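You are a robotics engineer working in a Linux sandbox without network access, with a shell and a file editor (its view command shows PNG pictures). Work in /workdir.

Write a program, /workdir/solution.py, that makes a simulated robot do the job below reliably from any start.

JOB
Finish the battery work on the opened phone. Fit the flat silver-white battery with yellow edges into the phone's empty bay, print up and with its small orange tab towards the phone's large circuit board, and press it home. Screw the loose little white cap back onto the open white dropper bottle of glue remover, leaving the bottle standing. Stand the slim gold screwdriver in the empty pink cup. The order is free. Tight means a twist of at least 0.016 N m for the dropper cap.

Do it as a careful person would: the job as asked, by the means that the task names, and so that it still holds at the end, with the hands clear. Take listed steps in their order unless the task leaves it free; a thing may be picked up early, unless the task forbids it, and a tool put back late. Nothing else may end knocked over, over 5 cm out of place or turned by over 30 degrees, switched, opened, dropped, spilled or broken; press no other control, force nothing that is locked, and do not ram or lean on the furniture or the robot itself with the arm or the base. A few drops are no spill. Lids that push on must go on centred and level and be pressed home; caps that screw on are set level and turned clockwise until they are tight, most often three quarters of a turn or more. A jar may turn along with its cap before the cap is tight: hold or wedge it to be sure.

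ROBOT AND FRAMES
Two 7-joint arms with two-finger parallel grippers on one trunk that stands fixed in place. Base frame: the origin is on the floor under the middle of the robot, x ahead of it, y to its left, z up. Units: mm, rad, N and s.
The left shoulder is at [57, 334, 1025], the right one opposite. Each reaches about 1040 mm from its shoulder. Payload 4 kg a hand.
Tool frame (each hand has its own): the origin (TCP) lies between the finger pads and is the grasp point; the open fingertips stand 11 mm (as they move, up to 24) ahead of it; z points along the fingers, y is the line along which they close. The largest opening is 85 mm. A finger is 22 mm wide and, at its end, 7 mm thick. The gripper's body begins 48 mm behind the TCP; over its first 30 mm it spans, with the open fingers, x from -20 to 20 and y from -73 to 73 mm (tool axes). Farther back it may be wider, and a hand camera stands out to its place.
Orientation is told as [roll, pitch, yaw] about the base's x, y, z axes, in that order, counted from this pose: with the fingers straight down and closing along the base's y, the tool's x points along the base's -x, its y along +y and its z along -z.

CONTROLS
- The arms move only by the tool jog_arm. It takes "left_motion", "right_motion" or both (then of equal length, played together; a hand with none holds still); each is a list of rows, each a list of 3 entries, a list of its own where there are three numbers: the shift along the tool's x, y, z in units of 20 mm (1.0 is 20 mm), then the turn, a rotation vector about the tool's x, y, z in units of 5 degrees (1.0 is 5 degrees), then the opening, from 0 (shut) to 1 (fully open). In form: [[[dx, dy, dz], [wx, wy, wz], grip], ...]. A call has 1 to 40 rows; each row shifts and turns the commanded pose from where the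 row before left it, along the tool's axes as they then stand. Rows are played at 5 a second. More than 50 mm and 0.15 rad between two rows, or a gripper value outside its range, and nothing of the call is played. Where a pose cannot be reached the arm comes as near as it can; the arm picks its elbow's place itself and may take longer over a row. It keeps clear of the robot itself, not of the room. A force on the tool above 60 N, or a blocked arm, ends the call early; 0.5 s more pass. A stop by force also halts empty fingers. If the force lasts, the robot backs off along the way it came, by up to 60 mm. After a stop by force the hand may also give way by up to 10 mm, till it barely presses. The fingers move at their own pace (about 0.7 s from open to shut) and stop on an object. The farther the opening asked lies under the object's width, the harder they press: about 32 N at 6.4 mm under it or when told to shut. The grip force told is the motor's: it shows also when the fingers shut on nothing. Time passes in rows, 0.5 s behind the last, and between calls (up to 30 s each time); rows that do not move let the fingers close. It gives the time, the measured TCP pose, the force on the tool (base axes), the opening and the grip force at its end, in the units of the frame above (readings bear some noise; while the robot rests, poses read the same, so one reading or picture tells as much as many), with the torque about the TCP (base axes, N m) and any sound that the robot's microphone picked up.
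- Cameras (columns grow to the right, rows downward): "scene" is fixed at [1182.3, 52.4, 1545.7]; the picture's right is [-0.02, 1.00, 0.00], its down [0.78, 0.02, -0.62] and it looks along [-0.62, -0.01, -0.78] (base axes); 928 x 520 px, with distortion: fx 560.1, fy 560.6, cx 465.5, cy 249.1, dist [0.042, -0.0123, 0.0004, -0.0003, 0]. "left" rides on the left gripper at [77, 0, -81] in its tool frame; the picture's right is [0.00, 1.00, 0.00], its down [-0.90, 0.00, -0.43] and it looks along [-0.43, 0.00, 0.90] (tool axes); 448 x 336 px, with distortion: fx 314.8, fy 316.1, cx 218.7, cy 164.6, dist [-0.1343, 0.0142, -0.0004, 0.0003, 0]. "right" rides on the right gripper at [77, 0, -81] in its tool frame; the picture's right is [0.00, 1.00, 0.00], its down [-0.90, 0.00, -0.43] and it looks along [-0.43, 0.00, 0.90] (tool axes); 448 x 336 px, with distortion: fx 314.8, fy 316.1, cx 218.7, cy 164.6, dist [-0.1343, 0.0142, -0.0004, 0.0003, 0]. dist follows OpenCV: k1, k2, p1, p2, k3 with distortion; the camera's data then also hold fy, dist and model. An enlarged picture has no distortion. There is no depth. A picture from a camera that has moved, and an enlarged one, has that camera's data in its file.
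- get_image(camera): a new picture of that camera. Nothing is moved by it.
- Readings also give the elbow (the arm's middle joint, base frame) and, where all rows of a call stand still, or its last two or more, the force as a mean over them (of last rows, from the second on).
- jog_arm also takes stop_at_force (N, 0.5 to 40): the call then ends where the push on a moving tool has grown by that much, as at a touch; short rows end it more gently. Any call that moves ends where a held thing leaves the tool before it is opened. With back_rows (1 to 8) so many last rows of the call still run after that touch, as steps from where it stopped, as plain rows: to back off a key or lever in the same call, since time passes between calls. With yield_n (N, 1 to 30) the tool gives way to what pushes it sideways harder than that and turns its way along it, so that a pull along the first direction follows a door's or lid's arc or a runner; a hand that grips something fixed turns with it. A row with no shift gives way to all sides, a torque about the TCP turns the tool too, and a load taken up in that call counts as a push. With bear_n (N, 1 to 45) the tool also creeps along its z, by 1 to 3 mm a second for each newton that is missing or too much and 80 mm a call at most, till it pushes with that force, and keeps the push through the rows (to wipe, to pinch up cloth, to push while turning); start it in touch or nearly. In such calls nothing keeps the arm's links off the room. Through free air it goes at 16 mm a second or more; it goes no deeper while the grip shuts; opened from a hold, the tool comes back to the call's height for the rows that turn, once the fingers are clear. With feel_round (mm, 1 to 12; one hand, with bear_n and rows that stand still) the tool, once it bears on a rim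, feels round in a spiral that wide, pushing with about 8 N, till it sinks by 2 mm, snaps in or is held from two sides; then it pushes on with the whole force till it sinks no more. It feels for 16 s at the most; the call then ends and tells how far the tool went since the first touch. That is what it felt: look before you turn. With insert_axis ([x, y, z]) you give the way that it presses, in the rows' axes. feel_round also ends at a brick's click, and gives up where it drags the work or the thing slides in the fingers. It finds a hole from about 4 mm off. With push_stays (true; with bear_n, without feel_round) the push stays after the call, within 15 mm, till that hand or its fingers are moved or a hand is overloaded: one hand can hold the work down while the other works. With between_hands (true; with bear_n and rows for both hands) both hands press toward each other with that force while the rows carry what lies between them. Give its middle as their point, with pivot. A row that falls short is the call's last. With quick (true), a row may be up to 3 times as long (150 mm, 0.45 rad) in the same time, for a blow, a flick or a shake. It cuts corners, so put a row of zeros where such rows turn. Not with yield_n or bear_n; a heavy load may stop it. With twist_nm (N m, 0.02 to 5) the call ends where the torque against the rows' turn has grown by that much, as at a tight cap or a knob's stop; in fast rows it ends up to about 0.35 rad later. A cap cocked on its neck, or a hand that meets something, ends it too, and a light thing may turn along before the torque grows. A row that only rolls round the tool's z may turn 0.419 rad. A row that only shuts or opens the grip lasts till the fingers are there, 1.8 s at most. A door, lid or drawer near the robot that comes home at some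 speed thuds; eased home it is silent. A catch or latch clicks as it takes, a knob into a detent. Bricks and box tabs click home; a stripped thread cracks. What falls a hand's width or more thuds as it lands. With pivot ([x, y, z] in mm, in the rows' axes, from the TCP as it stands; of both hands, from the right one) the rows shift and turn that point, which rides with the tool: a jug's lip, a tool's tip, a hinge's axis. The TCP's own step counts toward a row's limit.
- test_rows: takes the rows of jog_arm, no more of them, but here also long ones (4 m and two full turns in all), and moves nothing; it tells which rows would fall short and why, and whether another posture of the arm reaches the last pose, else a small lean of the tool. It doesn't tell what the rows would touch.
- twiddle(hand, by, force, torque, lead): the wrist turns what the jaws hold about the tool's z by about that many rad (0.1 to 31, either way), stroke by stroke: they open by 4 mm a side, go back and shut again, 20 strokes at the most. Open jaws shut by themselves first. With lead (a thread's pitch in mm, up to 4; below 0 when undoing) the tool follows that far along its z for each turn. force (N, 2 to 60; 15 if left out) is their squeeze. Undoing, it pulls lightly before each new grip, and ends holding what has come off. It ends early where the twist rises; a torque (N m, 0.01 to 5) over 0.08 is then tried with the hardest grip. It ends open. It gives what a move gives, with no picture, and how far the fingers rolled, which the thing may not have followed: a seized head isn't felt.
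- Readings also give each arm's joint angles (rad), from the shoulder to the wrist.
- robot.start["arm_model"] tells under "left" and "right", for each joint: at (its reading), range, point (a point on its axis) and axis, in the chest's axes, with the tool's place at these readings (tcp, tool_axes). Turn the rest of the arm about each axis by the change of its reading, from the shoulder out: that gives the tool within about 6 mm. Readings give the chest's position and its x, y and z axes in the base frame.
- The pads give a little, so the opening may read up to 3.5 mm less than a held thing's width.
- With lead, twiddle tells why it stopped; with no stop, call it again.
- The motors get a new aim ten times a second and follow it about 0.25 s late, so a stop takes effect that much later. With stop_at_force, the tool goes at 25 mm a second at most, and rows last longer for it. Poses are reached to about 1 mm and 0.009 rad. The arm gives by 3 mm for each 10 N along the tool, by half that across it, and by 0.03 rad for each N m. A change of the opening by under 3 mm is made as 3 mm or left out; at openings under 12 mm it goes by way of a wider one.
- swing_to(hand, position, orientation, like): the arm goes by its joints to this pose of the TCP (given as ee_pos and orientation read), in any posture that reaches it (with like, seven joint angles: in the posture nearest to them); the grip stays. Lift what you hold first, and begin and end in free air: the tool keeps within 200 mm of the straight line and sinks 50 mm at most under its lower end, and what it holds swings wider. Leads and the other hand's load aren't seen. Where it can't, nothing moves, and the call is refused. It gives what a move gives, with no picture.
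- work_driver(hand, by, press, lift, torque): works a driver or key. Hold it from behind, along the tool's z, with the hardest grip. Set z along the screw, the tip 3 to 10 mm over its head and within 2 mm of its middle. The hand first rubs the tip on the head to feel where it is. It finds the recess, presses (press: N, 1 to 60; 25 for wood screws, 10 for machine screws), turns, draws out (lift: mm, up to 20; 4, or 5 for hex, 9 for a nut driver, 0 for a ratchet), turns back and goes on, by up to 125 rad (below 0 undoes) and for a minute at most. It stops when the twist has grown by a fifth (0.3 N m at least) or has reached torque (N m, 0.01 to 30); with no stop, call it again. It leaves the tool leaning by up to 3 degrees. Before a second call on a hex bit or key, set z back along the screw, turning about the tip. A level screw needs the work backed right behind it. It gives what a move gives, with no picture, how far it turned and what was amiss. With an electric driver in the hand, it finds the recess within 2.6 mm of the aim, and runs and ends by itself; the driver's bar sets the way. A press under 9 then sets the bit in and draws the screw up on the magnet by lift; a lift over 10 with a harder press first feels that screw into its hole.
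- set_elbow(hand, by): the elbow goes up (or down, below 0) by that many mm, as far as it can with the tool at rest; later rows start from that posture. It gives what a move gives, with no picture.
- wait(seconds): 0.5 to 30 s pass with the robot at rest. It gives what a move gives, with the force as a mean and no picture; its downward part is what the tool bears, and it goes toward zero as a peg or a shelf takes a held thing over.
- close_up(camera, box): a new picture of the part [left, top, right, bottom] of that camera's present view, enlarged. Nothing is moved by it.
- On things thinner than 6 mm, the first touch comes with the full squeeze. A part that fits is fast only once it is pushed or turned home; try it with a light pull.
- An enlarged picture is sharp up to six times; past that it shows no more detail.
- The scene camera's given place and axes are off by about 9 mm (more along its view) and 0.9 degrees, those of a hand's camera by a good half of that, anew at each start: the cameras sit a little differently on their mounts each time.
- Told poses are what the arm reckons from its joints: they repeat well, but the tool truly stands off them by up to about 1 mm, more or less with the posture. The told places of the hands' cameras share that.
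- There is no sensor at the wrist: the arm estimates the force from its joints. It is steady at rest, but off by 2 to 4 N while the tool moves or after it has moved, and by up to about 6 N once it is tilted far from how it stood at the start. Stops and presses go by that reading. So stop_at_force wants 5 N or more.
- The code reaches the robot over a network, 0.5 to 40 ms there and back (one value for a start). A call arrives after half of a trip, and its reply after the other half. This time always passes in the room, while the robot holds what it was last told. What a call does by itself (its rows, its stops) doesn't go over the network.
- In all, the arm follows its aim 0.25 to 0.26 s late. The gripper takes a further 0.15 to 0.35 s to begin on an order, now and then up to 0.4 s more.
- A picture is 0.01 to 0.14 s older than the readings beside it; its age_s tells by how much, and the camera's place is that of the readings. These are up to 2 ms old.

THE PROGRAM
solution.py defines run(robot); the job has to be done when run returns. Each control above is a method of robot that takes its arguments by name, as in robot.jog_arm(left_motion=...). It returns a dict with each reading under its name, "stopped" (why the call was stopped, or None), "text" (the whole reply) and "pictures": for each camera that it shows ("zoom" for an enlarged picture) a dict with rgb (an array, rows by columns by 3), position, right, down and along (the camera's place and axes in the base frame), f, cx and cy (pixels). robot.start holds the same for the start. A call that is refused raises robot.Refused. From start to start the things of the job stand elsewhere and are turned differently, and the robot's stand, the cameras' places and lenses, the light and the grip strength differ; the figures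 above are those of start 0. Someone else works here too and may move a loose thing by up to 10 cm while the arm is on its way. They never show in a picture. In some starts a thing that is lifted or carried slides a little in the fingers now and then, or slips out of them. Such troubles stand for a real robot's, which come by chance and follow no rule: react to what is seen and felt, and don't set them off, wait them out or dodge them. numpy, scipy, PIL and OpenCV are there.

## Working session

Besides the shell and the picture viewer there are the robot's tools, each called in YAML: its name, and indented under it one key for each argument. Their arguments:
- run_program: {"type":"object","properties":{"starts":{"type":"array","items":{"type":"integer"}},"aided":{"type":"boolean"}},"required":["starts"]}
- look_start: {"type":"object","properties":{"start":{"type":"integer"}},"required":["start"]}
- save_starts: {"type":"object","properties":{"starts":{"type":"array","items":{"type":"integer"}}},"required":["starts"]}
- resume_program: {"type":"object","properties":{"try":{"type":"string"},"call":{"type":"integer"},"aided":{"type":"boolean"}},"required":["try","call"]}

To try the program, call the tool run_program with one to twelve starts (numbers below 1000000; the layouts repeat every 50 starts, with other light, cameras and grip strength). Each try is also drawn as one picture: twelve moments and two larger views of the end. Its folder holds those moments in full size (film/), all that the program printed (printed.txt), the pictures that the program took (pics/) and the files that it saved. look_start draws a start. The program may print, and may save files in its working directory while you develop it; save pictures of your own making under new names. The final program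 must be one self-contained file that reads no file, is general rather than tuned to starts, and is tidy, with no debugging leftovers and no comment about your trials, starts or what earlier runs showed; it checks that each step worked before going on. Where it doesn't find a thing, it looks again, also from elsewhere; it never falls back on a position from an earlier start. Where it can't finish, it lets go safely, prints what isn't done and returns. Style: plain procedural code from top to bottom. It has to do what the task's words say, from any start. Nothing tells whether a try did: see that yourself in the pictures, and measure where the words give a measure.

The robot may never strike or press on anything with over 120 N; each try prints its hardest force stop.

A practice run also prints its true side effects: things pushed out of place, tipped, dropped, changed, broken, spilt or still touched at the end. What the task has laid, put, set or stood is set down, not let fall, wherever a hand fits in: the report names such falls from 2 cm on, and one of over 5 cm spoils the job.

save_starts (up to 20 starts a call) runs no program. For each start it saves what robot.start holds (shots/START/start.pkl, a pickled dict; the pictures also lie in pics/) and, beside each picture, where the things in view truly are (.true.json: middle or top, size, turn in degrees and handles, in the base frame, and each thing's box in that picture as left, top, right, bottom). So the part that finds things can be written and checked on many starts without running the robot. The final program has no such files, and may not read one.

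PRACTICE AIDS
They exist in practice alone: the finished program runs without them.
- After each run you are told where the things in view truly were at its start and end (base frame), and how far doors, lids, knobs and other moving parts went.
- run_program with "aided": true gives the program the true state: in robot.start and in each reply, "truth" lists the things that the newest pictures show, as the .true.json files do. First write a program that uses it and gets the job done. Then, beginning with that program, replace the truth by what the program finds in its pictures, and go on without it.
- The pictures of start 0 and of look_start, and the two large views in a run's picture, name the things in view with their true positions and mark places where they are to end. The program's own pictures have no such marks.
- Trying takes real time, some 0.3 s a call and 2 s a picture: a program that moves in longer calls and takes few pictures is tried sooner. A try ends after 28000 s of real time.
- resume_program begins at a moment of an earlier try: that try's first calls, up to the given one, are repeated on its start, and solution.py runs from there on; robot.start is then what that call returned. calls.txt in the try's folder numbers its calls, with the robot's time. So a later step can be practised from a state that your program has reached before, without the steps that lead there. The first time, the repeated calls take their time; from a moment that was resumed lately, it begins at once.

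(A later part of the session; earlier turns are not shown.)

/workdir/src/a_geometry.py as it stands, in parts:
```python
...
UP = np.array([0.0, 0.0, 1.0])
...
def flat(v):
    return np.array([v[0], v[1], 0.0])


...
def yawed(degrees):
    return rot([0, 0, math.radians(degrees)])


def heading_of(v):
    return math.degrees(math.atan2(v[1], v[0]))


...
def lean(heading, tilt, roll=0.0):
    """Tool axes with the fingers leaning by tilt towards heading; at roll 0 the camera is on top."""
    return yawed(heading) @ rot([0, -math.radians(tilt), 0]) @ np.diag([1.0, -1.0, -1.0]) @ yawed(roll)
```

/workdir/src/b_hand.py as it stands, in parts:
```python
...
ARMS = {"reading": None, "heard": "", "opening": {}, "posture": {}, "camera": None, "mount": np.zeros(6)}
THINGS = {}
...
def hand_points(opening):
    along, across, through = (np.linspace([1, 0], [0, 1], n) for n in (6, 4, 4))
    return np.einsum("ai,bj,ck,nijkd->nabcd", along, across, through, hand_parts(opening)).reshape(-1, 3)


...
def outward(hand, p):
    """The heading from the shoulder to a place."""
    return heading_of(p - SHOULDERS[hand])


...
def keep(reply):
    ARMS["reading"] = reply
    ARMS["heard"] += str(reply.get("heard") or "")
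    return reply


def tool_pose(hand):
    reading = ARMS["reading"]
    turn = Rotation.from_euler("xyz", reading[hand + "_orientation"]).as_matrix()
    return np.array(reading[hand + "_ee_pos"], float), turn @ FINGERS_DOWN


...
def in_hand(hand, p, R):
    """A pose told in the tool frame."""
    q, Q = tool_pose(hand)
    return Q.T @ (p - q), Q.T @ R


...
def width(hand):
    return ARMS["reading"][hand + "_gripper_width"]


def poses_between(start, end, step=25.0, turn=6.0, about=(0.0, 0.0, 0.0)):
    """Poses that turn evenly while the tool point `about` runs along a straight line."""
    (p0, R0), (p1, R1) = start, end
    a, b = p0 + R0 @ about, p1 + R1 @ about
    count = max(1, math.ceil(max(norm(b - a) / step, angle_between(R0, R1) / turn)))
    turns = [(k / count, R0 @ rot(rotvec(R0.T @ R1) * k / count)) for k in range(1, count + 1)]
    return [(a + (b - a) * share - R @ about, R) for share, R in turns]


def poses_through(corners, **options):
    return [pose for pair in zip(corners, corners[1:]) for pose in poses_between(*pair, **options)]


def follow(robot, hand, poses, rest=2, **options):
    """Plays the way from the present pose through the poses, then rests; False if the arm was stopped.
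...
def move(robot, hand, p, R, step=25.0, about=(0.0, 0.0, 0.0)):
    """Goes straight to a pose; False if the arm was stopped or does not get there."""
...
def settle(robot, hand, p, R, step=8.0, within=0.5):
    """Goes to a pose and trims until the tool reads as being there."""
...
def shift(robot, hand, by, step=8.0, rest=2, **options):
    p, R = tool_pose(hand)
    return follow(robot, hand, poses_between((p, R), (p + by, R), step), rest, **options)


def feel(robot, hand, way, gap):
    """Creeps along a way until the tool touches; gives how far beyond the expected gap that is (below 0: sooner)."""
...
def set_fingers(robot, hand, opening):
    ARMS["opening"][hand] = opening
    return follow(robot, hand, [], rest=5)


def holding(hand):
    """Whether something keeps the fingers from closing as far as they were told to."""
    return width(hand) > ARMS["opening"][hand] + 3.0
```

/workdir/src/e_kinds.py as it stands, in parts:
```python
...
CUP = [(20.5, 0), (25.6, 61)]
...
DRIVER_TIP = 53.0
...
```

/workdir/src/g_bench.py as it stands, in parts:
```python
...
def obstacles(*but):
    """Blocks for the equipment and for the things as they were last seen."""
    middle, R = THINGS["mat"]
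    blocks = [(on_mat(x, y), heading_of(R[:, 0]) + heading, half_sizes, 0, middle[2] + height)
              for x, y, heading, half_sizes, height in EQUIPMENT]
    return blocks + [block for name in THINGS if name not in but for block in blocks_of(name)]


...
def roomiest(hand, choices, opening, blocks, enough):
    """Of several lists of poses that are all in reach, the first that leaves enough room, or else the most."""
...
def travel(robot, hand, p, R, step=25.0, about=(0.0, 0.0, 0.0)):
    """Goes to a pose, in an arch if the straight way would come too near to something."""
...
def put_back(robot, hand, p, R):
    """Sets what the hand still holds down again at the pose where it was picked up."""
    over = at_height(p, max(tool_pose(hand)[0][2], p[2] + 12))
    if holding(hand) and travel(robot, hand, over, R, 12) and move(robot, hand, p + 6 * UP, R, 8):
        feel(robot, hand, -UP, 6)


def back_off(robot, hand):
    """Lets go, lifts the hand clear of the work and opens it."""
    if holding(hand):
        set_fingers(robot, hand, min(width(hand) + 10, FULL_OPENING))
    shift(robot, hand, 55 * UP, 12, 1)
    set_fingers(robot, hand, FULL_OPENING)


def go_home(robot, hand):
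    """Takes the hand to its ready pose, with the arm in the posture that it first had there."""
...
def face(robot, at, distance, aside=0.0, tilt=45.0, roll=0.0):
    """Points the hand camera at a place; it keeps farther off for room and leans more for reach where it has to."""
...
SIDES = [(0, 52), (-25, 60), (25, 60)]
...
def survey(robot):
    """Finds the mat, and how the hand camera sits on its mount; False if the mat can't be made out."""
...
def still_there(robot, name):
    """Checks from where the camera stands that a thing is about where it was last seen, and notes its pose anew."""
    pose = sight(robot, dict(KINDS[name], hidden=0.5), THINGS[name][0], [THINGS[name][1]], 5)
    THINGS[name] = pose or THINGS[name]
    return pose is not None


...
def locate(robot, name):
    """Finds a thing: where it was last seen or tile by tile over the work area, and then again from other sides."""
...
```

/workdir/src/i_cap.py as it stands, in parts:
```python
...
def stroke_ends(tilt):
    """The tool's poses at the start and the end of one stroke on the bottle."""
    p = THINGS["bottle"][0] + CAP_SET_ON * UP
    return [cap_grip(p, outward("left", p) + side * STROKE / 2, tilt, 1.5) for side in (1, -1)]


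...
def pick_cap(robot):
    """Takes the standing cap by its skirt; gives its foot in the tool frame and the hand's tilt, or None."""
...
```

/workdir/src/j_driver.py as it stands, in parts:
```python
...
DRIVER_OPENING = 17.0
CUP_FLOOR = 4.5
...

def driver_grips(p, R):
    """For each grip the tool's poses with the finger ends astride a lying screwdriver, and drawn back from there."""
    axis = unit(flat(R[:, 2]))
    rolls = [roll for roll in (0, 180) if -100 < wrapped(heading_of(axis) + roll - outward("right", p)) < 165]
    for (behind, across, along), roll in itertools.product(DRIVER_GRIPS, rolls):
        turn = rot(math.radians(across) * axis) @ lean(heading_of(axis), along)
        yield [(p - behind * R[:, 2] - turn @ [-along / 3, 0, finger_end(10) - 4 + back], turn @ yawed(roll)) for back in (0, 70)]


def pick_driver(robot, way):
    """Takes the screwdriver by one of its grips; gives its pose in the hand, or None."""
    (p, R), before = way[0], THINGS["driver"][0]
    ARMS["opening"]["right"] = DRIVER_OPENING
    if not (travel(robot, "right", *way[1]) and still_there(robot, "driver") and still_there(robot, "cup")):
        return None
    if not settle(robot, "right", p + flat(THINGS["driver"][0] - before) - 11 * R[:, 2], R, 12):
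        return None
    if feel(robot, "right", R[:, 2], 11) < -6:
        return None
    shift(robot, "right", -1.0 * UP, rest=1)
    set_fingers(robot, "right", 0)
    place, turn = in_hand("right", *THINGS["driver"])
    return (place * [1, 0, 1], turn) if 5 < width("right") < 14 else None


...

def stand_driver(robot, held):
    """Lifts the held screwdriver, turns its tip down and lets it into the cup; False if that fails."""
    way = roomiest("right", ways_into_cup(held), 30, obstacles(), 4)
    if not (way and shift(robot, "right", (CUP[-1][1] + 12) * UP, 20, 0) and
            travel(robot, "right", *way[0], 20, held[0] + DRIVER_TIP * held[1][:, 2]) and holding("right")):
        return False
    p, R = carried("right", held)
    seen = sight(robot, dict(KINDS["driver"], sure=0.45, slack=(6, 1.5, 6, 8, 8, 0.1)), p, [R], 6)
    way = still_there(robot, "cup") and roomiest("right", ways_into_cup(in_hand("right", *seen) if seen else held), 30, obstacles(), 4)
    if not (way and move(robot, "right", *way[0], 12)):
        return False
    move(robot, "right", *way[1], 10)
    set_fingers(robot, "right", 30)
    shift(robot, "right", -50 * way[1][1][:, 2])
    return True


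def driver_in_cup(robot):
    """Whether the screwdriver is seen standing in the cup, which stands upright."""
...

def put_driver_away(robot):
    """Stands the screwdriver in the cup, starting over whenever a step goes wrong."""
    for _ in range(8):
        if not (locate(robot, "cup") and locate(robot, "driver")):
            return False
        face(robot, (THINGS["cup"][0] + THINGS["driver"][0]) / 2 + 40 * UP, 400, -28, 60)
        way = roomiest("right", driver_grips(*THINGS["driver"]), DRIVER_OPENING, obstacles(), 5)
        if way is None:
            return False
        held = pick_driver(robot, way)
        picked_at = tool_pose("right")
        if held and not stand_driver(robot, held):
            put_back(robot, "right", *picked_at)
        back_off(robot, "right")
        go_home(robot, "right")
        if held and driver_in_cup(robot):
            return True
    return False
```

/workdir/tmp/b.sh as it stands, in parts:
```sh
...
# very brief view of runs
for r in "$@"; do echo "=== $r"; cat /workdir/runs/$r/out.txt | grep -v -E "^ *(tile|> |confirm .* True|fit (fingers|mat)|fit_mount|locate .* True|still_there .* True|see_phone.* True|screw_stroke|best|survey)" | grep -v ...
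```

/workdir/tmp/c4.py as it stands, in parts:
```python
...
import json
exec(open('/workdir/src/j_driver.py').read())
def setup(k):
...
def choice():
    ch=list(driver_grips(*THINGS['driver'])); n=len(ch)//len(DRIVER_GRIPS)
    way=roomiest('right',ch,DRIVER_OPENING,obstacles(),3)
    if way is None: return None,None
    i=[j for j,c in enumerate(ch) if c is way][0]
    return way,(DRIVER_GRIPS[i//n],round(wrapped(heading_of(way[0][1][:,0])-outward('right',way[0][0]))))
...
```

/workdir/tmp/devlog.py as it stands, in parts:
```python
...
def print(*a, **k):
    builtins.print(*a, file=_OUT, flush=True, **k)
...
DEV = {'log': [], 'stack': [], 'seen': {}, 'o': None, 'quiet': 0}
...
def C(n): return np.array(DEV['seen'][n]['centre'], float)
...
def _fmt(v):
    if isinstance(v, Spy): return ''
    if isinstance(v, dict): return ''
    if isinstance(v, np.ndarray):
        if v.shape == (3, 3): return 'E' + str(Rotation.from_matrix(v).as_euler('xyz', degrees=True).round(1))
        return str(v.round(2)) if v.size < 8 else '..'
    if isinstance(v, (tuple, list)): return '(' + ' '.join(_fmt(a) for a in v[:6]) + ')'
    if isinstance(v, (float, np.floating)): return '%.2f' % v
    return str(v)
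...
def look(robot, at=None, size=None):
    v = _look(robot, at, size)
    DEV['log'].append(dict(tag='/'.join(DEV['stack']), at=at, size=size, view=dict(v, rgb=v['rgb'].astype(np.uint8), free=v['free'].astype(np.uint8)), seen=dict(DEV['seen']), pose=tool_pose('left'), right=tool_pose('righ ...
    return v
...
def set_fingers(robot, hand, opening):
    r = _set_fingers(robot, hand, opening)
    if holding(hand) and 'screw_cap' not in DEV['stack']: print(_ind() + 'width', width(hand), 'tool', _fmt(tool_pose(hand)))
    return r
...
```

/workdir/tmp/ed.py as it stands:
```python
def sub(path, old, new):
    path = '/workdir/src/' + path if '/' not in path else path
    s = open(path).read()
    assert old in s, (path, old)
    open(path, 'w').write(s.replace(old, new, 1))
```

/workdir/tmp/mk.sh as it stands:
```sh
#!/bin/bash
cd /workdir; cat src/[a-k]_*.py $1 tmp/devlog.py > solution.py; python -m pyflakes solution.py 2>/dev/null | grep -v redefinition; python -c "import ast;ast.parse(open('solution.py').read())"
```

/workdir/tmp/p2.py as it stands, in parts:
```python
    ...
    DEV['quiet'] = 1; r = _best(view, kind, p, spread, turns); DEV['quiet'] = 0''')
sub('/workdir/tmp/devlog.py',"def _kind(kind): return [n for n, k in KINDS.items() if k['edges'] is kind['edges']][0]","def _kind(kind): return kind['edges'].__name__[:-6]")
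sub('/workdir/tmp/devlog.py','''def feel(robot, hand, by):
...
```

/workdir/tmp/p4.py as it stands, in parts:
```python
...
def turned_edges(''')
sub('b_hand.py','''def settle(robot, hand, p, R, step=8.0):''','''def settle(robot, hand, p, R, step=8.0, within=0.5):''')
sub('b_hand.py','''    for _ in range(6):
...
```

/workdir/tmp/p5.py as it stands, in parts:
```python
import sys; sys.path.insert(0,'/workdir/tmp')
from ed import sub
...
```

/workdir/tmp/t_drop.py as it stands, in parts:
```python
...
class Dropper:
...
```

```bash
cd /workdir && python - <<'EOF'
import sys; sys.path.insert(0,'/workdir/tmp')
from ed import sub
sub('b_hand.py','step=25.0, turn=6.0,','step=25.0, turn=8.0,')
s=open('/workdir/src/j_driver.py').read()
a=s.index('def pick_driver'); b=s.index('def stand_driver')
s=s[:a]+'''def pick_driver(robot, p, R):
    """Takes the screwdriver at a grip's pose, with the finger ends on the bench; gives its pose in the hand, or None."""
    if not move(robot, "right", p - 9 * R[:, 2], R, 12) or not settle(robot, "right", p - 9 * R[:, 2], R):
        return None
    if feel(robot, "right", R[:, 2], 9) < -6:
        return None
    shift(robot, "right", -2 * UP, rest=0)
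    set_fingers(robot, "right", 0)
    place, turn = in_hand("right", *THINGS["driver"])
    return (place * [1, 0, 1], turn) if 5 < width("right") < 14 else None


def ways_into_cup(held):
    """The tool's poses with the held screwdriver upright over the cup and leaning in it, the deepest first."""
    cup, axis = THINGS["cup"][0], held[1][:, 2]
    tip, upright = held[0] + DRIVER_TIP * axis, 90 - math.degrees(math.asin(axis[2]))
    for short, slope, aside in itertools.product((3, 10, 17, 24, 31), (25, 15, 8), (0, 15, -15, 30)):
        over, R = (lean(outward("right", cup) + aside, upright - by, 180 * (axis[0] > 0)) for by in (8, slope))
        yield [(cup + (CUP[-1][1] + 16) * UP - over @ tip, over), (cup + (CUP_FLOOR + short) * UP + 27 * flat(R @ axis) - R @ tip, R)]


'''+s[b:]
a=s.index('def put_driver_away')
s=s[:a]+'''def put_driver_away(robot):
    """Stands the screwdriver in the cup, starting over whenever a step goes wrong.

    The hand may hide the things from the last look on its way; if they are then found anew, it goes on without.
    """
    hidden = False
    for _ in range(8):
        way = locate(robot, "cup") and locate(robot, "driver") and roomiest("right", driver_grips(), DRIVER_OPENING, obstacles(), 3)
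        if not way:
            return False
        (p, R), before = way[0], THINGS["driver"][0]
        face(robot, (THINGS["cup"][0] + before) / 2 + 40 * UP, 400, -28, 60)
        ARMS["opening"]["right"] = DRIVER_OPENING
        arrived = travel(robot, "right", *way[1])
        hidden = not (hidden or still_there(robot, "driver") and still_there(robot, "cup"))
        held = arrived and not hidden and pick_driver(robot, p + flat(THINGS["driver"][0] - before), R)
        picked_at = tool_pose("right")
        if held and not stand_driver(robot, held):
            put_back(robot, "right", *picked_at)
        back_off(robot, "right")
        go_home(robot, "right")
        if held and driver_in_cup(robot):
            return True
    return False
'''
s=s.replace('''def driver_grips(p, R):
    """For each grip the tool's poses with the finger ends astride a lying screwdriver, and drawn back from there."""
''','''def driver_grips():
    """For each grip the tool's poses with the finger ends astride the lying screwdriver, and drawn back from there."""
    p, R = THINGS["driver"]
''')
s=s.replace('''    if not move(robot, "right", p - 9 * R[:, 2], R, 12) or not settle(robot, "right", p - 9 * R[:, 2], R):
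        return None
    if feel(robot, "right", R[:, 2], 9) < -6:
''','''    if not settle(robot, "right", p - 11 * R[:, 2], R, 12) or feel(robot, "right", R[:, 2], 11) < -6:
''')
s=s.replace('''    if not (way and move(robot, "right", *way[0], 12)):
        return False
    move(robot, "right", *way[1], 10)
''','''    if not (way and follow(robot, "right", poses_through([tool_pose("right"), *way], step=12))):
        return False
''')
open('/workdir/src/j_driver.py','w').write(s)
sub('/workdir/tmp/c4.py',"driver_grips(*THINGS['driver'])","driver_grips()")
sub('/workdir/tmp/devlog.py',"    if isinstance(v, Spy): return ''","    if hasattr(v, 'Refused'): return ''")
sub('/workdir/tmp/devlog.py',"'tool', _fmt(tool_pose(hand)))","'tool', _fmt(tool_pose(hand)), 'low %.1f' % (hand_points(width(hand)) @ tool_pose(hand)[1].T + tool_pose(hand)[0])[:, 2].min(), 'N', ARMS['reading'][hand + '_finger_force'], ARMS['reading'][hand + '_ft_force'])")
EOF
cat > tmp/t_drv.py <<'EOF'


# ---- test harness: how well does the grip on the screwdriver hold?
def run(robot):
    keep(robot.start); survey(robot)
    for name in ("phone", "cup"): locate(robot, name)
    go_home(robot, "left")
    real = globals()['stand_driver']; count = [0]
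    def testing(robot, held):
        count[0] += 1
        if count[0] > 2: return real(robot, held)
        for by in (25, -12, 12, -12, 12, -12, 12, -12):
            ok = shift(robot, 'right', by * UP, 12)
            if not ok or not holding('right'): print('LOST'); break
        look(robot); print('INHAND', in_hand('right', C('driver'), np.eye(3))[0], held[0], DEV['seen']['driver']['tilt'], width('right'))
        return False
    globals()['stand_driver'] = testing
    print('RESULT', put_driver_away(robot))
EOF
tmp/mk.sh tmp/t_drv.py; cat src/j_driver.py | sed -n 18,62p
```

```text
    for (behind, across, along), roll in itertools.product(DRIVER_GRIPS, rolls):
        turn = rot(math.radians(across) * axis) @ lean(heading_of(axis), along)
        yield [(p - behind * R[:, 2] - turn @ [-along / 3, 0, finger_end(10) - 4 + back], turn @ yawed(roll)) for back in (0, 70)]


def pick_driver(robot, p, R):
    """Takes the screwdriver at a grip's pose, with the finger ends on the bench; gives its pose in the hand, or None."""
    if not settle(robot, "right", p - 11 * R[:, 2], R, 12) or feel(robot, "right", R[:, 2], 11) < -6:
        return None
    shift(robot, "right", -2 * UP, rest=0)
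    set_fingers(robot, "right", 0)
    place, turn = in_hand("right", *THINGS["driver"])
    return (place * [1, 0, 1], turn) if 5 < width("right") < 14 else None


def ways_into_cup(held):
    """The tool's poses with the held screwdriver upright over the cup and leaning in it, the deepest first."""
    cup, axis = THINGS["cup"][0], held[1][:, 2]
    tip, upright = held[0] + DRIVER_TIP * axis, 90 - math.degrees(math.asin(axis[2]))
    for short, slope, aside in itertools.product((3, 10, 17, 24, 31), (25, 15, 8), (0, 15, -15, 30)):
        over, R = (lean(outward("right", cup) + aside, upright - by, 180 * (axis[0] > 0)) for by in (8, slope))
        yield [(cup + (CUP[-1][1] + 16) * UP - over @ tip, over), (cup + (CUP_FLOOR + short) * UP + 27 * flat(R @ axis) - R @ tip, R)]


def stand_driver(robot, held):
    """Lifts the held screwdriver, turns its tip down and lets it into the cup; False if that fails."""
    way = roomiest("right", ways_into_cup(held), 30, obstacles(), 4)
    if not (way and shift(robot, "right", (CUP[-1][1] + 12) * UP, 20, 0) and
            travel(robot, "right", *way[0], 20, held[0] + DRIVER_TIP * held[1][:, 2]) and holding("right")):
        return False
    p, R = carried("right", held)
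    seen = sight(robot, dict(KINDS["driver"], sure=0.45, slack=(6, 1.5, 6, 8, 8, 0.1)), p, [R], 6)
    way = still_there(robot, "cup") and roomiest("right", ways_into_cup(in_hand("right", *seen) if seen else held), 30, obstacles(), 4)
    if not (way and follow(robot, "right", poses_through([tool_pose("right"), *way], step=12))):
        return False
    set_fingers(robot, "right", 30)
    shift(robot, "right", -50 * way[1][1][:, 2])
    return True


def driver_in_cup(robot):
    """Whether the screwdriver is seen standing in the cup, which stands upright."""
    leans = [yawed(heading) @ rot([0, math.radians(180 + slope), 0]) for heading in range(0, 360, 10) for slope in (20, 30)]
    for aside in (0, -25):
        face(robot, THINGS["cup"][0] + 55 * UP, 250, aside, 45)
```

run_program:
  starts: [1,5,7,18]
  aided: true

```text
start 1: the program ran to its end; ended at 235 s after 146 calls; force stops 0; side effects: none; picture: runs/029_start1/film.png
truly, at the start (base frame, mm): opened phone middle [851.0, -37.0, 772.0], turned -99.0 degrees; glue remover bottle middle [864.0, 225.0, 779.0], turned 62.0 degrees; precision screwdriver middle [775.0, -153.0, 767.0], turned 0.0 degrees; cup top [825.0, -160.0, 767.0], turned -90.0 degrees; temperature down key middle [793.0, -273.0, 868.0], slid to -0.0 (shut 0.0, open 2.0); temperature up key middle [783.0, -295.0, 868.0], slid to -0.0 (shut 0.0, open 2.0); air flow dial middle [783.0, -282.0, 834.0], turned to 120.0 degrees (shut 0.0, open 240.0); hot air handpiece middle [780.0, -389.0, 854.0], turned -108.0 degrees; pen cup middle [825.0, -160.0, 793.0], turned -90.0 degrees; charging port board middle [782.0, -26.0, 768.0], turned -99.0 degrees; glue wad middle [831.0, -194.0, 763.0], turned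 -91.0 degrees; near clamp screw middle [786.0, 293.0, 772.0], turned to -0.0 degrees (shut -3240.0, open 3240.0); hot air station middle [838.0, -351.0, 843.0], turned -114.0 degrees; volume key middle [858.0, -100.0, 764.0], turned -90.0 degrees; dropper cap middle [790.0, 200.0, 770.0], turned -90.0 degrees; earthing lead middle [744.0, -350.0, 701.0]
truly, at the end (base frame, mm): opened phone middle [851.0, -37.0, 772.0], turned -99.0 degrees; glue remover bottle middle [864.0, 225.0, 779.0], turned 62.0 degrees; precision screwdriver middle [835.0, -157.0, 813.0], turned 133.0 degrees; cup top [825.0, -160.0, 767.0], turned -90.0 degrees; pen cup middle [825.0, -160.0, 793.0], turned -90.0 degrees; charging port board middle [782.0, -26.0, 768.0], turned -99.0 degrees; temperature up key middle [783.0, -295.0, 868.0], slid to -0.0 (shut 0.0, open 2.0); volume key middle [858.0, -100.0, 764.0], turned -90.0 degrees; air flow dial middle [783.0, -282.0, 834.0], turned to 120.0 degrees (shut 0.0, open 240.0); glue wad middle [831.0, -194.0, 763.0], turned -91.0 degrees; repair mat middle [852.0, -24.0, 761.0], turned -88.0 degrees; warm preset key middle [770.0, -324.0, 868.0], slid to -0.0 (shut 0.0, open 2.0); main board middle [906.0, -46.0, 776.0], turned -99.0 degrees; phone screw middle [910.0, -150.0, 765.0], turned -90.0 degrees; glue scrap middle [906.0, -178.0, 763.0], turned -90.0 degrees; phone screw middle [920.0, -150.0, 765.0], turned -90.0 degrees
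truly, parts that move: temperature down key slides from 0 (shut) to 2 (open) mm: -0 at the start, -0 to -0 on the way, -0 at the end; temperature up key slides from 0 (shut) to 2 (open) mm: -0 at the start, -0 to -0 on the way, -0 at the end; air flow dial turns from 0 (shut) to 240 (open) degrees: 120 at the start, 120 to 120 on the way, 120 at the end; near clamp screw turns from -3240 (shut) to 3240 (open) degrees: -0 at the start, -0 to -0 on the way, -0 at the end; near holder jaw slides from -18 (shut) to 18 (open) mm: 0 at the start, 0 to 0 on the way, 0 at the end; far holder jaw slides from -18 (shut) to 18 (open) mm: 0 at the start, 0 to 0 on the way, 0 at the end; station power switch turns from -12 (shut) to 12 (open) degrees: 12 at the start, 12 to 12 on the way, 12 at the end; pump dish slides from 0 (shut) to 7 (open) mm: -0 at the start, -0 to -0 on the way, -0 at the end

start 5: the program ran to its end; ended at 262 s after 167 calls; force stops 0; side effects: none; picture: runs/029_start5/film.png
truly, at the start (base frame, mm): opened phone middle [851.0, 13.0, 772.0], turned -99.0 degrees; glue remover bottle middle [894.0, 240.0, 779.0], turned -173.0 degrees; precision screwdriver middle [775.0, -103.0, 767.0], turned 0.0 degrees; cup top [825.0, -110.0, 767.0], turned -90.0 degrees; dropper cap middle [790.0, 250.0, 770.0], turned -90.0 degrees; near clamp screw middle [786.0, 343.0, 772.0], turned to -0.0 degrees (shut -3240.0, open 3240.0); phone battery middle [817.0, 135.0, 765.0], turned -90.0 degrees; tape scrap middle [819.0, 227.0, 760.0], turned -90.0 degrees; warm preset key middle [770.0, -274.0, 868.0], slid to -0.0 (shut 0.0, open 2.0); temperature up key middle [783.0, -245.0, 868.0], slid to -0.0 (shut 0.0, open 2.0);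 temperature down key middle [793.0, -223.0, 868.0], slid to -0.0 (shut 0.0, open 2.0); charging port board middle [782.0, 24.0, 768.0], turned -99.0 degrees; air flow dial middle [783.0, -232.0, 834.0], turned to 120.0 degrees (shut 0.0, open 240.0); near holder jaw middle [834.0, 349.0, 776.0], slid to 0.0 (shut -18.0, open 18.0); station power switch middle [768.0, -273.0, 829.0], turned to 12.0 degrees (shut -12.0, open 12.0); hot air handpiece middle [780.0, -339.0, 854.0], turned -108.0 degrees
truly, at the end (base frame, mm): opened phone middle [851.0, 13.0, 772.0], turned -99.0 degrees; glue remover bottle middle [894.0, 240.0, 779.0], turned -173.0 degrees; precision screwdriver middle [836.0, -108.0, 813.0], turned 77.0 degrees; cup top [825.0, -110.0, 767.0], turned -90.0 degrees; pen cup middle [825.0, -110.0, 793.0], turned -90.0 degrees; air flow dial middle [783.0, -232.0, 834.0], turned to 120.0 degrees (shut 0.0, open 240.0); charging port board middle [782.0, 24.0, 768.0], turned -99.0 degrees; volume key middle [858.0, -50.0, 764.0], turned -90.0 degrees; glue wad middle [831.0, -144.0, 763.0], turned -91.0 degrees; repair mat middle [852.0, 26.0, 761.0], turned -88.0 degrees; station power switch middle [768.0, -273.0, 829.0], turned to 12.0 degrees (shut -12.0, open 12.0); phone screw middle [910.0, -100.0, 765.0], turned -90.0 degrees; main board middle [906.0, 4.0, 776.0], turned -99.0 degrees; glue scrap middle [906.0, -128.0, 763.0], turned -90.0 degrees; phone screw middle [920.0, -100.0, 765.0], turned -90.0 degrees; phone screw middle [920.0, -110.0, 765.0], turned -90.0 degrees
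truly, parts that move: near clamp screw turns from -3240 (shut) to 3240 (open) degrees: -0 at the start, -0 to -0 on the way, -0 at the end; warm preset key slides from 0 (shut) to 2 (open) mm: -0 at the start, -0 to -0 on the way, -0 at the end; temperature up key slides from 0 (shut) to 2 (open) mm: -0 at the start, -0 to -0 on the way, -0 at the end; temperature down key slides from 0 (shut) to 2 (open) mm: -0 at the start, -0 to -0 on the way, -0 at the end; air flow dial turns from 0 (shut) to 240 (open) degrees: 120 at the start, 120 to 120 on the way, 120 at the end; near holder jaw slides from -18 (shut) to 18 (open) mm: 0 at the start, 0 to 0 on the way, 0 at the end; station power switch turns from -12 (shut) to 12 (open) degrees: 12 at the start, 12 to 12 on the way, 12 at the end; far holder jaw slides from -18 (shut) to 18 (open) mm: 0 at the start, 0 to 0 on the way, 0 at the end

start 7: the program ran to its end; ended at 262 s after 172 calls; force stops 0; side effects: none; picture: runs/029_start7/film.png
truly, at the start (base frame, mm): opened phone middle [901.0, -37.0, 772.0], turned -99.0 degrees; glue remover bottle middle [912.0, 230.0, 779.0], turned 74.0 degrees; precision screwdriver middle [825.0, -153.0, 767.0], turned 0.0 degrees; cup top [875.0, -160.0, 767.0], turned -90.0 degrees; near clamp screw middle [836.0, 293.0, 772.0], turned to -0.0 degrees (shut -3240.0, open 3240.0); dropper cap middle [840.0, 200.0, 770.0], turned -90.0 degrees; near holder jaw middle [884.0, 299.0, 776.0], slid to 0.0 (shut -18.0, open 18.0); phone battery middle [867.0, 85.0, 765.0], turned -90.0 degrees
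truly, at the end (base frame, mm): opened phone middle [901.0, -37.0, 772.0], turned -99.0 degrees; glue remover bottle middle [912.0, 230.0, 779.0], turned 74.0 degrees; precision screwdriver middle [885.0, -157.0, 813.0], turned 140.0 degrees; cup top [875.0, -160.0, 767.0], turned -90.0 degrees; pen cup middle [875.0, -160.0, 793.0], turned -90.0 degrees; charging port board middle [832.0, -26.0, 768.0], turned -99.0 degrees; temperature up key middle [833.0, -295.0, 868.0], slid to -0.0 (shut 0.0, open 2.0); air flow dial middle [833.0, -282.0, 834.0], turned to 120.0 degrees (shut 0.0, open 240.0); volume key middle [908.0, -100.0, 764.0], turned -90.0 degrees; glue wad middle [880.0, -195.0, 762.0], turned -92.0 degrees; rubber scrap middle [906.0, -196.0, 761.0], turned -90.0 degrees; warm preset key middle [820.0, -324.0, 868.0], slid to -0.0 (shut 0.0, open 2.0); repair mat middle [902.0, -24.0, 761.0], turned -88.0 degrees; main board middle [956.0, -46.0, 776.0], turned -99.0 degrees; phone screw middle [960.0, -150.0, 765.0], turned -90.0 degrees; station power switch middle [818.0, -323.0, 829.0], turned to 12.0 degrees (shut -12.0, open 12.0)
truly, parts that move: near clamp screw turns from -3240 (shut) to 3240 (open) degrees: -0 at the start, -0 to -0 on the way, -0 at the end; near holder jaw slides from -18 (shut) to 18 (open) mm: 0 at the start, 0 to 0 on the way, 0 at the end; air flow dial turns from 0 (shut) to 240 (open) degrees: 120 at the start, 120 to 120 on the way, 120 at the end; far holder jaw slides from -18 (shut) to 18 (open) mm: 0 at the start, 0 to 0 on the way, 0 at the end; temperature down key slides from 0 (shut) to 2 (open) mm: -0 at the start, -0 to -0 on the way, -0 at the end; temperature up key slides from 0 (shut) to 2 (open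) mm: -0 at the start, -0 to -0 on the way, -0 at the end; pump dish slides from 0 (shut) to 7 (open) mm: -0 at the start, -0 to -0 on the way, -0 at the end; warm preset key slides from 0 (shut) to 2 (open) mm: -0 at the start, -0 to -0 on the way, -0 at the end

start 18: the program ran to its end; ended at 248 s after 166 calls; force stops 0; side effects: none; picture: runs/029_start18/film.png
truly, at the start (base frame, mm): opened phone middle [901.0, 13.0, 772.0], turned -99.0 degrees; glue remover bottle middle [897.0, 242.0, 779.0], turned 21.0 degrees; precision screwdriver middle [825.0, -103.0, 767.0], turned 0.0 degrees; cup top [875.0, -110.0, 767.0], turned -90.0 degrees; dropper cap middle [840.0, 250.0, 770.0], turned -90.0 degrees
truly, at the end (base frame, mm): opened phone middle [901.0, 13.0, 772.0], turned -99.0 degrees; glue remover bottle middle [897.0, 242.0, 779.0], turned 21.0 degrees; precision screwdriver middle [885.0, -109.0, 813.0], turned 168.0 degrees; cup top [875.0, -110.0, 767.0], turned -90.0 degrees; pen cup middle [875.0, -110.0, 793.0], turned -90.0 degrees; temperature down key middle [843.0, -223.0, 868.0], slid to -0.0 (shut 0.0, open 2.0); temperature up key middle [833.0, -245.0, 868.0], slid to -0.0 (shut 0.0, open 2.0); air flow dial middle [833.0, -232.0, 834.0], turned to 120.0 degrees (shut 0.0, open 240.0); charging port board middle [832.0, 24.0, 768.0], turned -99.0 degrees; volume key middle [908.0, -50.0, 764.0], turned -90.0 degrees; glue wad middle [881.0, -144.0, 763.0], turned -91.0 degrees; warm preset key middle [820.0, -274.0, 868.0], slid to -0.0 (shut 0.0, open 2.0); repair mat middle [902.0, 26.0, 761.0], turned -88.0 degrees; station power switch middle [818.0, -273.0, 829.0], turned to 12.0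 degrees (shut -12.0, open 12.0); main board middle [956.0, 4.0, 776.0], turned -99.0 degrees; phone screw middle [960.0, -100.0, 765.0], turned -90.0 degrees
truly, parts that move: warm preset key slides from 0 (shut) to 2 (open) mm: -0 at the start, -0 to -0 on the way, -0 at the end; temperature up key slides from 0 (shut) to 2 (open) mm: -0 at the start, -0 to -0 on the way, -0 at the end; station power switch turns from -12 (shut) to 12 (open) degrees: 12 at the start, 12 to 12 on the way, 12 at the end; temperature down key slides from 0 (shut) to 2 (open) mm: -0 at the start, -0 to -0 on the way, -0 at the end; air flow dial turns from 0 (shut) to 240 (open) degrees: 120 at the start, 120 to 120 on the way, 120 at the end; near clamp screw turns from -3240 (shut) to 3240 (open) degrees: -0 at the start, -0 to -0 on the way, -0 at the end; near holder jaw slides from -18 (shut) to 18 (open) mm: 0 at the start, 0 to 0 on the way, 0 at the end; far holder jaw slides from -18 (shut) to 18 (open) mm: 0 at the start, 0 to 0 on the way, 0 at the end
```

```bash
cd /workdir && for k in 1 5 7 18; do echo "== $k"; grep -E "LOST|INHAND|width|TRUTH (driver|cup)|STOPPED|FAILED|RESULT|roomiest|still_there.*False|locate driver -> F|in_cup|feel|Error" runs/029_start$k/out.txt | grep -v "t None" | sed -E 's/ +/ /g; s/\.0([], ])/\1/g; s/TRUTH/T/' | cut -c1-110; done
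```

```text
== 1
 feel -0.2 True went [ 0.7 1.1 -10.7] heel [ 774.6 -211.6 762.1] F [1.4, -0.3, -0.3]
 width 10.8 tool ([ 771.8 -202.1 786.1] E[173.9 -3.9 90.2]) low 759.7 N 41.5 [1, 0, 2.8]
 T driver [776, -156, 767] -1 90 t 88.2
 STOPPED: stopped in row 5 (right hand): the held thing left the tool; the commanded pose is now the measured 
LOST
INHAND [43.17 -0.04 46. ] [48.25 0. 23.09] 90 0.0
 driver_in_cup -> False t 106.9
 feel 0.8 True went [ 1.4 0.5 -11.7] heel [ 775.1 -213.8 761.3] F [0.5, -1.6, 3.7]
 width 10.8 tool ([ 773. -204.5 786. ] E[174.3 -4.3 89.6]) low 759.6 N 41.6 [-0.2, -2.1, 5.6]
 T driver [776, -155, 791] -1 90 t 135.8
 T driver [776, -155, 779] -1 90 t 137.3
 T driver [776, -156, 791] -1 90 t 138.5
 T driver [776, -156, 779] -1 90 t 139.6
 T driver [776, -156, 791] -1 90 t 140.7
 T driver [776, -156, 779] -1 90 t 141.9
 T driver [775, -156, 791] -1 90 t 143.0
 T driver [776, -155, 779] -1 90 t 144.2
INHAND [47.59 0.9 22.33] [48.42 -0. 23.29] 90 10.8
 T driver [776, -155, 774] -1 90 t 146.5
 T driver [776, -156, 767] -1 90 t 147.6
 feel 0.2 True went [-0.1 -0.6 -6.2] heel [ 774.9 -214.1 761.1] F [1.4, -1.7, 1.2]
 driver_in_cup -> False t 169.4
 feel -0.2 True went [ 1.5 0.2 -10.7] heel [ 776. -214.1 761.8] F [-0.2, -0.3, 0.9]
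 width 10.8 tool ([ 773.4 -204.7 786.3] E[173.5 -4. 89.7]) low 759.9 N 42 [-0.9, -0.8, 2.8]
 T driver [776, -156, 840] 0 90 t 200.4
 T driver [831, -158, 892] 125 8 t 201.7
 T driver [835, -154, 823] 123 24 t 205.9
 T driver [835, -157, 813] 133 32 t 208.7
 driver_in_cup -> True t 235.1
RESULT True
== 5
 T cup [825, -110, 793] -90 0 t 10.8
 feel 1.7 True went [ 1.2 0.2 -12.7] heel [ 774.4 -161.9 761.6] F [-0.9, -0.2, -0.5]
 width 10.9 tool ([ 772. -152.5 786.2] E[174. -3.9 90.1]) low 759.8 N 43.9 [-0.2, 0.4, 0]
 T driver [775, -104, 791] -1 90 t 97.1
 T driver [774, -103, 779] -1 90 t 98.7
 T driver [775, -103, 791] -1 90 t 99.8
 T driver [774, -104, 779] -1 90 t 100.9
 T driver [775, -103, 791] -1 90 t 102.0
 T driver [774, -103, 779] -1 90 t 103.1
 T driver [774, -103, 791] -1 90 t 104.3
 T driver [775, -103, 779] -1 90 t 105.4
INHAND [48.42 0.58 22.02] [48.17 0. 22.72] 90 10.9
 T driver [774, -103, 774] -1 90 t 107.7
 T driver [774, -103, 768] -1 90 t 108.8
 feel -0.2 True went [ 0.2 -0.3 -5.8] heel [ 774.3 -161.6 761.4] F [0.5, 1.4, 1.5]
 driver_in_cup -> False t 131.7
 feel 0.1 True went [ 0.8 0.5 -11.1] heel [ 774.3 -162.1 761.7] F [0, -0.7, 1]
 width 10.9 tool ([ 772. -152.7 786.2] E[173.9 -4. 90. ]) low 759.8 N 43.8 [0.6, -0.8, 2.2]
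 T driver [774, -103, 791] -1 90 t 164.9
 T driver [774, -103, 779] -1 90 t 166.4
 T driver [774, -103, 791] -1 90 t 167.5
 T driver [773, -103, 779] -1 90 t 168.7
 T driver [774, -103, 792] -1 90 t 169.8
 T driver [774, -102, 779] -1 90 t 170.9
 T driver [774, -103, 791] -1 90 t 172.0
 T driver [774, -102, 776] 1 86 t 173.1
INHAND [48.42 -0.18 24.97] [48.94 -0. 22.82] 86 10.9
 T driver [774, -103, 770] 1 86 t 175.4
 T driver [774, -104, 768] -1 90 t 176.6
 feel -1 True went [-0.5 -1.2 -5. ] heel [ 774.1 -163.1 761.1] F [0.8, -2.7, 0.3]
 driver_in_cup -> False t 198.8
 feel 0.3 True went [ 1.2 0.5 -11.2] heel [ 774.5 -163.1 761.7] F [2.7, -0.6, -1.5]
 width 10.9 tool ([ 772.3 -153.4 786.3] E[173.8 -3.8 89.5]) low 759.9 N 43.5 [2.4, -0.9, 0.3]
 T driver [774, -104, 838] -1 90 t 227.8
 T driver [831, -109, 893] 132 7 t 229.1
 T driver [835, -108, 818] 130 24 t 233.2
 T driver [836, -108, 813] 77 31 t 236.0
 driver_in_cup -> True t 262.1
RESULT True
== 7
 T cup [875, -160, 793] -90 0 t 18.2
 MOVE FAILED left ([833.26 -88.8 853.63] E[180. -60. -56.]) at ([830. -93.8 856. ] E[179.9 -58.7 -51.6]) [-0.0
 feel -0.5 True went [ 2.1 1.4 -10.2] heel [ 824.9 -211.5 762.4] F [0.5, -1.4, 3.6]
 width 11.6 tool ([ 819.8 -203.7 786.8] E[168. -8. 91.1]) low 758.9 N 34 [-0.2, -1.9, 4.7]
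 T driver [826, -154, 792] -3 92 t 112.0
 T driver [826, -154, 780] -3 92 t 113.5
 T driver [825, -154, 792] -3 92 t 114.6
 T driver [826, -154, 780] -3 92 t 115.7
 T driver [825, -154, 792] -3 92 t 116.8
 T driver [826, -154, 780] -3 92 t 118.0
 T driver [825, -154, 792] -3 92 t 119.1
 T driver [825, -153, 780] -3 92 t 120.2
INHAND [47.51 1.17 26.18] [46.75 0. 27.49] 92 11.6
 T driver [826, -153, 774] -3 92 t 122.4
 T driver [825, -153, 768] -2 92 t 123.5
 feel -0.2 True went [-0.3 -0.2 -5.8] heel [ 825.2 -211. 761.9] F [-0.3, -1.6, 1.7]
 driver_in_cup -> False t 144.9
 feel -1 True went [ 2.1 1.7 -9.6] heel [ 824.3 -210.5 762.6] F [0.9, -1.6, 2.7]
 width 10.9 tool ([ 819.3 -203. 787.3] E[168.1 -8.2 90.1]) low 759.5 N 33.8 [-0.3, -1.5, 4.3]
 T driver [826, -153, 792] -3 92 t 175.1
 T driver [824, -153, 780] -3 92 t 176.6
 T driver [825, -153, 792] -3 92 t 177.7
 T driver [825, -153, 780] -3 92 t 178.8
 T driver [825, -153, 792] -3 92 t 179.9
 T driver [825, -153, 780] -3 92 t 181.1
 T driver [825, -153, 792] -3 92 t 182.2
 T driver [825, -153, 778] -2 90 t 183.3
INHAND [46.94 0.28 27.67] [46.21 0. 28.01] 90 10.9
 T driver [825, -152, 773] -2 90 t 185.5
 T driver [825, -152, 767] -2 90 t 186.6
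 feel 0.1 True went [ 0.4 -0.3 -6.1] heel [ 824.9 -209.9 762.1] F [0.2, 0.4, 2]
 driver_in_cup -> False t 207.8
 feel -0.4 True went [ 1.7 1.8 -10.3] heel [ 824.8 -210.1 762.4] F [1.6, -1.9, 3.1]
 width 10.9 tool ([ 819.7 -202.4 787.1] E[168.2 -8. 89.4]) low 759.3 N 33.9 [0.7, -2, 4.6]
 T driver [825, -153, 840] -4 92 t 237.2
 T driver [881, -157, 893] 123 9 t 238.5
 T driver [884, -154, 825] 120 24 t 242.5
 T driver [885, -157, 813] 140 31 t 245.2
 driver_in_cup -> True t 262.2
RESULT True
== 18
 T cup [875, -110, 793] -90 0 t 17.6
 feel -2.4 True went [ 2.6 0.6 -8.2] heel [ 826.5 -163.1 764.2] F [-0.4, -1.4, 0.8]
 width 11.3 tool ([ 819.9 -154. 787.6] E[164.8 -4.5 90.8]) low 759.9 N 27 [-0.7, -1.6, 2.9]
 T driver [825, -104, 791] 0 91 t 92.0
 T driver [824, -104, 778] 0 90 t 93.5
 T driver [825, -104, 791] 0 90 t 94.6
 T driver [824, -103, 779] 0 90 t 95.7
 T driver [825, -104, 790] 0 90 t 96.8
 T driver [824, -103, 778] 0 90 t 97.9
 T driver [824, -103, 791] 0 90 t 99.0
 T driver [824, -103, 779] 0 90 t 100.1
INHAND [48.82 -1.31 23.79] [48.15 0. 25.73] 90 11.3
 T driver [825, -104, 774] 0 91 t 102.3
 T driver [826, -104, 768] 0 91 t 103.4
 feel 0 True went [ 0.6 -0.3 -6. ] heel [ 827.4 -164.1 763.3] F [-0.3, -0.3, 0.9]
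 driver_in_cup -> False t 126.3
 feel -2.5 True went [ 2.8 0.3 -8.1] heel [ 826.9 -164.6 764. ] F [0, 0.1, 1.6]
 width 11.3 tool ([ 820.5 -155.4 787.6] E[164.9 -3.8 90.7]) low 760 N 26.6 [-1.1, -0.7, 3.7]
 T driver [826, -104, 792] -2 92 t 154.3
 T driver [826, -105, 780] -2 92 t 155.9
 T driver [826, -104, 792] -2 92 t 157.0
 T driver [826, -105, 780] -2 92 t 158.1
 T driver [827, -104, 792] -2 92 t 159.2
 T driver [826, -104, 780] -2 92 t 160.3
 T driver [826, -105, 792] -2 92 t 161.4
 T driver [826, -105, 779] -2 92 t 162.5
INHAND [48.93 0.3 23.67] [48.95 -0. 25.03] 92 11.3
 T driver [827, -105, 775] -2 92 t 164.7
 T driver [827, -105, 769] -2 92 t 165.8
 feel 1 True went [ 0.5 -0.1 -7. ] heel [ 827.9 -164.9 763.2] F [0.3, -1.6, 2.4]
 driver_in_cup -> False t 188.8
 feel -3.1 True went [ 2.2 0.5 -7.6] heel [ 828.7 -165.2 764. ] F [-0.1, -0.2, 1.4]
 width 11.5 tool ([ 822.2 -156. 787.5] E[164.9 -4. 90.2]) low 759.8 N 27 [-0.3, -0.2, 3.5]
 T driver [827, -104, 840] 0 91 t 221.7
 T driver [881, -110, 889] 113 9 t 223.0
 T driver [884, -105, 822] 113 22 t 226.9
 T driver [885, -109, 813] 168 31 t 229.6
 driver_in_cup -> True t 247.7
RESULT True
```

```bash
cd /workdir && python - <<'EOF'
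s=open('/workdir/tmp/t_drop.py').read()
s=s[:s.index('def run(robot)')]
open('/workdir/tmp/dropper.py','w').write(s)
open('/workdir/tmp/t_capdrop.py','w').write(s+'''
def run(robot):
    robot = Dropper(robot); keep(robot.start); survey(robot)
    for gap in (45, 30, 14, 9, 6, 4):
        if not (locate(robot, "bottle") and locate(robot, "cap")): break
        grip = pick_cap(robot); foot, tilt = grip
        THINGS.pop('cap'); R = stroke_ends(tilt)[0][1]
        ARMS['x'] = shift(robot, "left", 47 * UP, 12, 1)
        travel(robot, 'left', THINGS['bottle'][0] + yawed(heading_of(R[:, 2]) + random.uniform(-30, 30)) @ [-gap, 0, 47] - R @ foot, R, 15)
        set_fingers(robot, 'left', 24); back_off(robot, 'left'); look(robot)
        print('DROP', gap, C('cap') - C('bottle'), DEV['seen']['cap'], DEV['seen']['bottle']['tilt'])
        if DEV['seen']['cap']['tilt'] > 10:
            for aside, tilt in SIDES:
                face(robot, C('cap'), 200, aside, tilt); look(robot, C('cap'), 50)
            look(robot, C('cap') + [20, 20, 0], 137)
            print(DEV['seen']['cap'])
            break
''')
EOF
tmp/mk.sh tmp/t_capdrop.py
```

```text
(no output)
```

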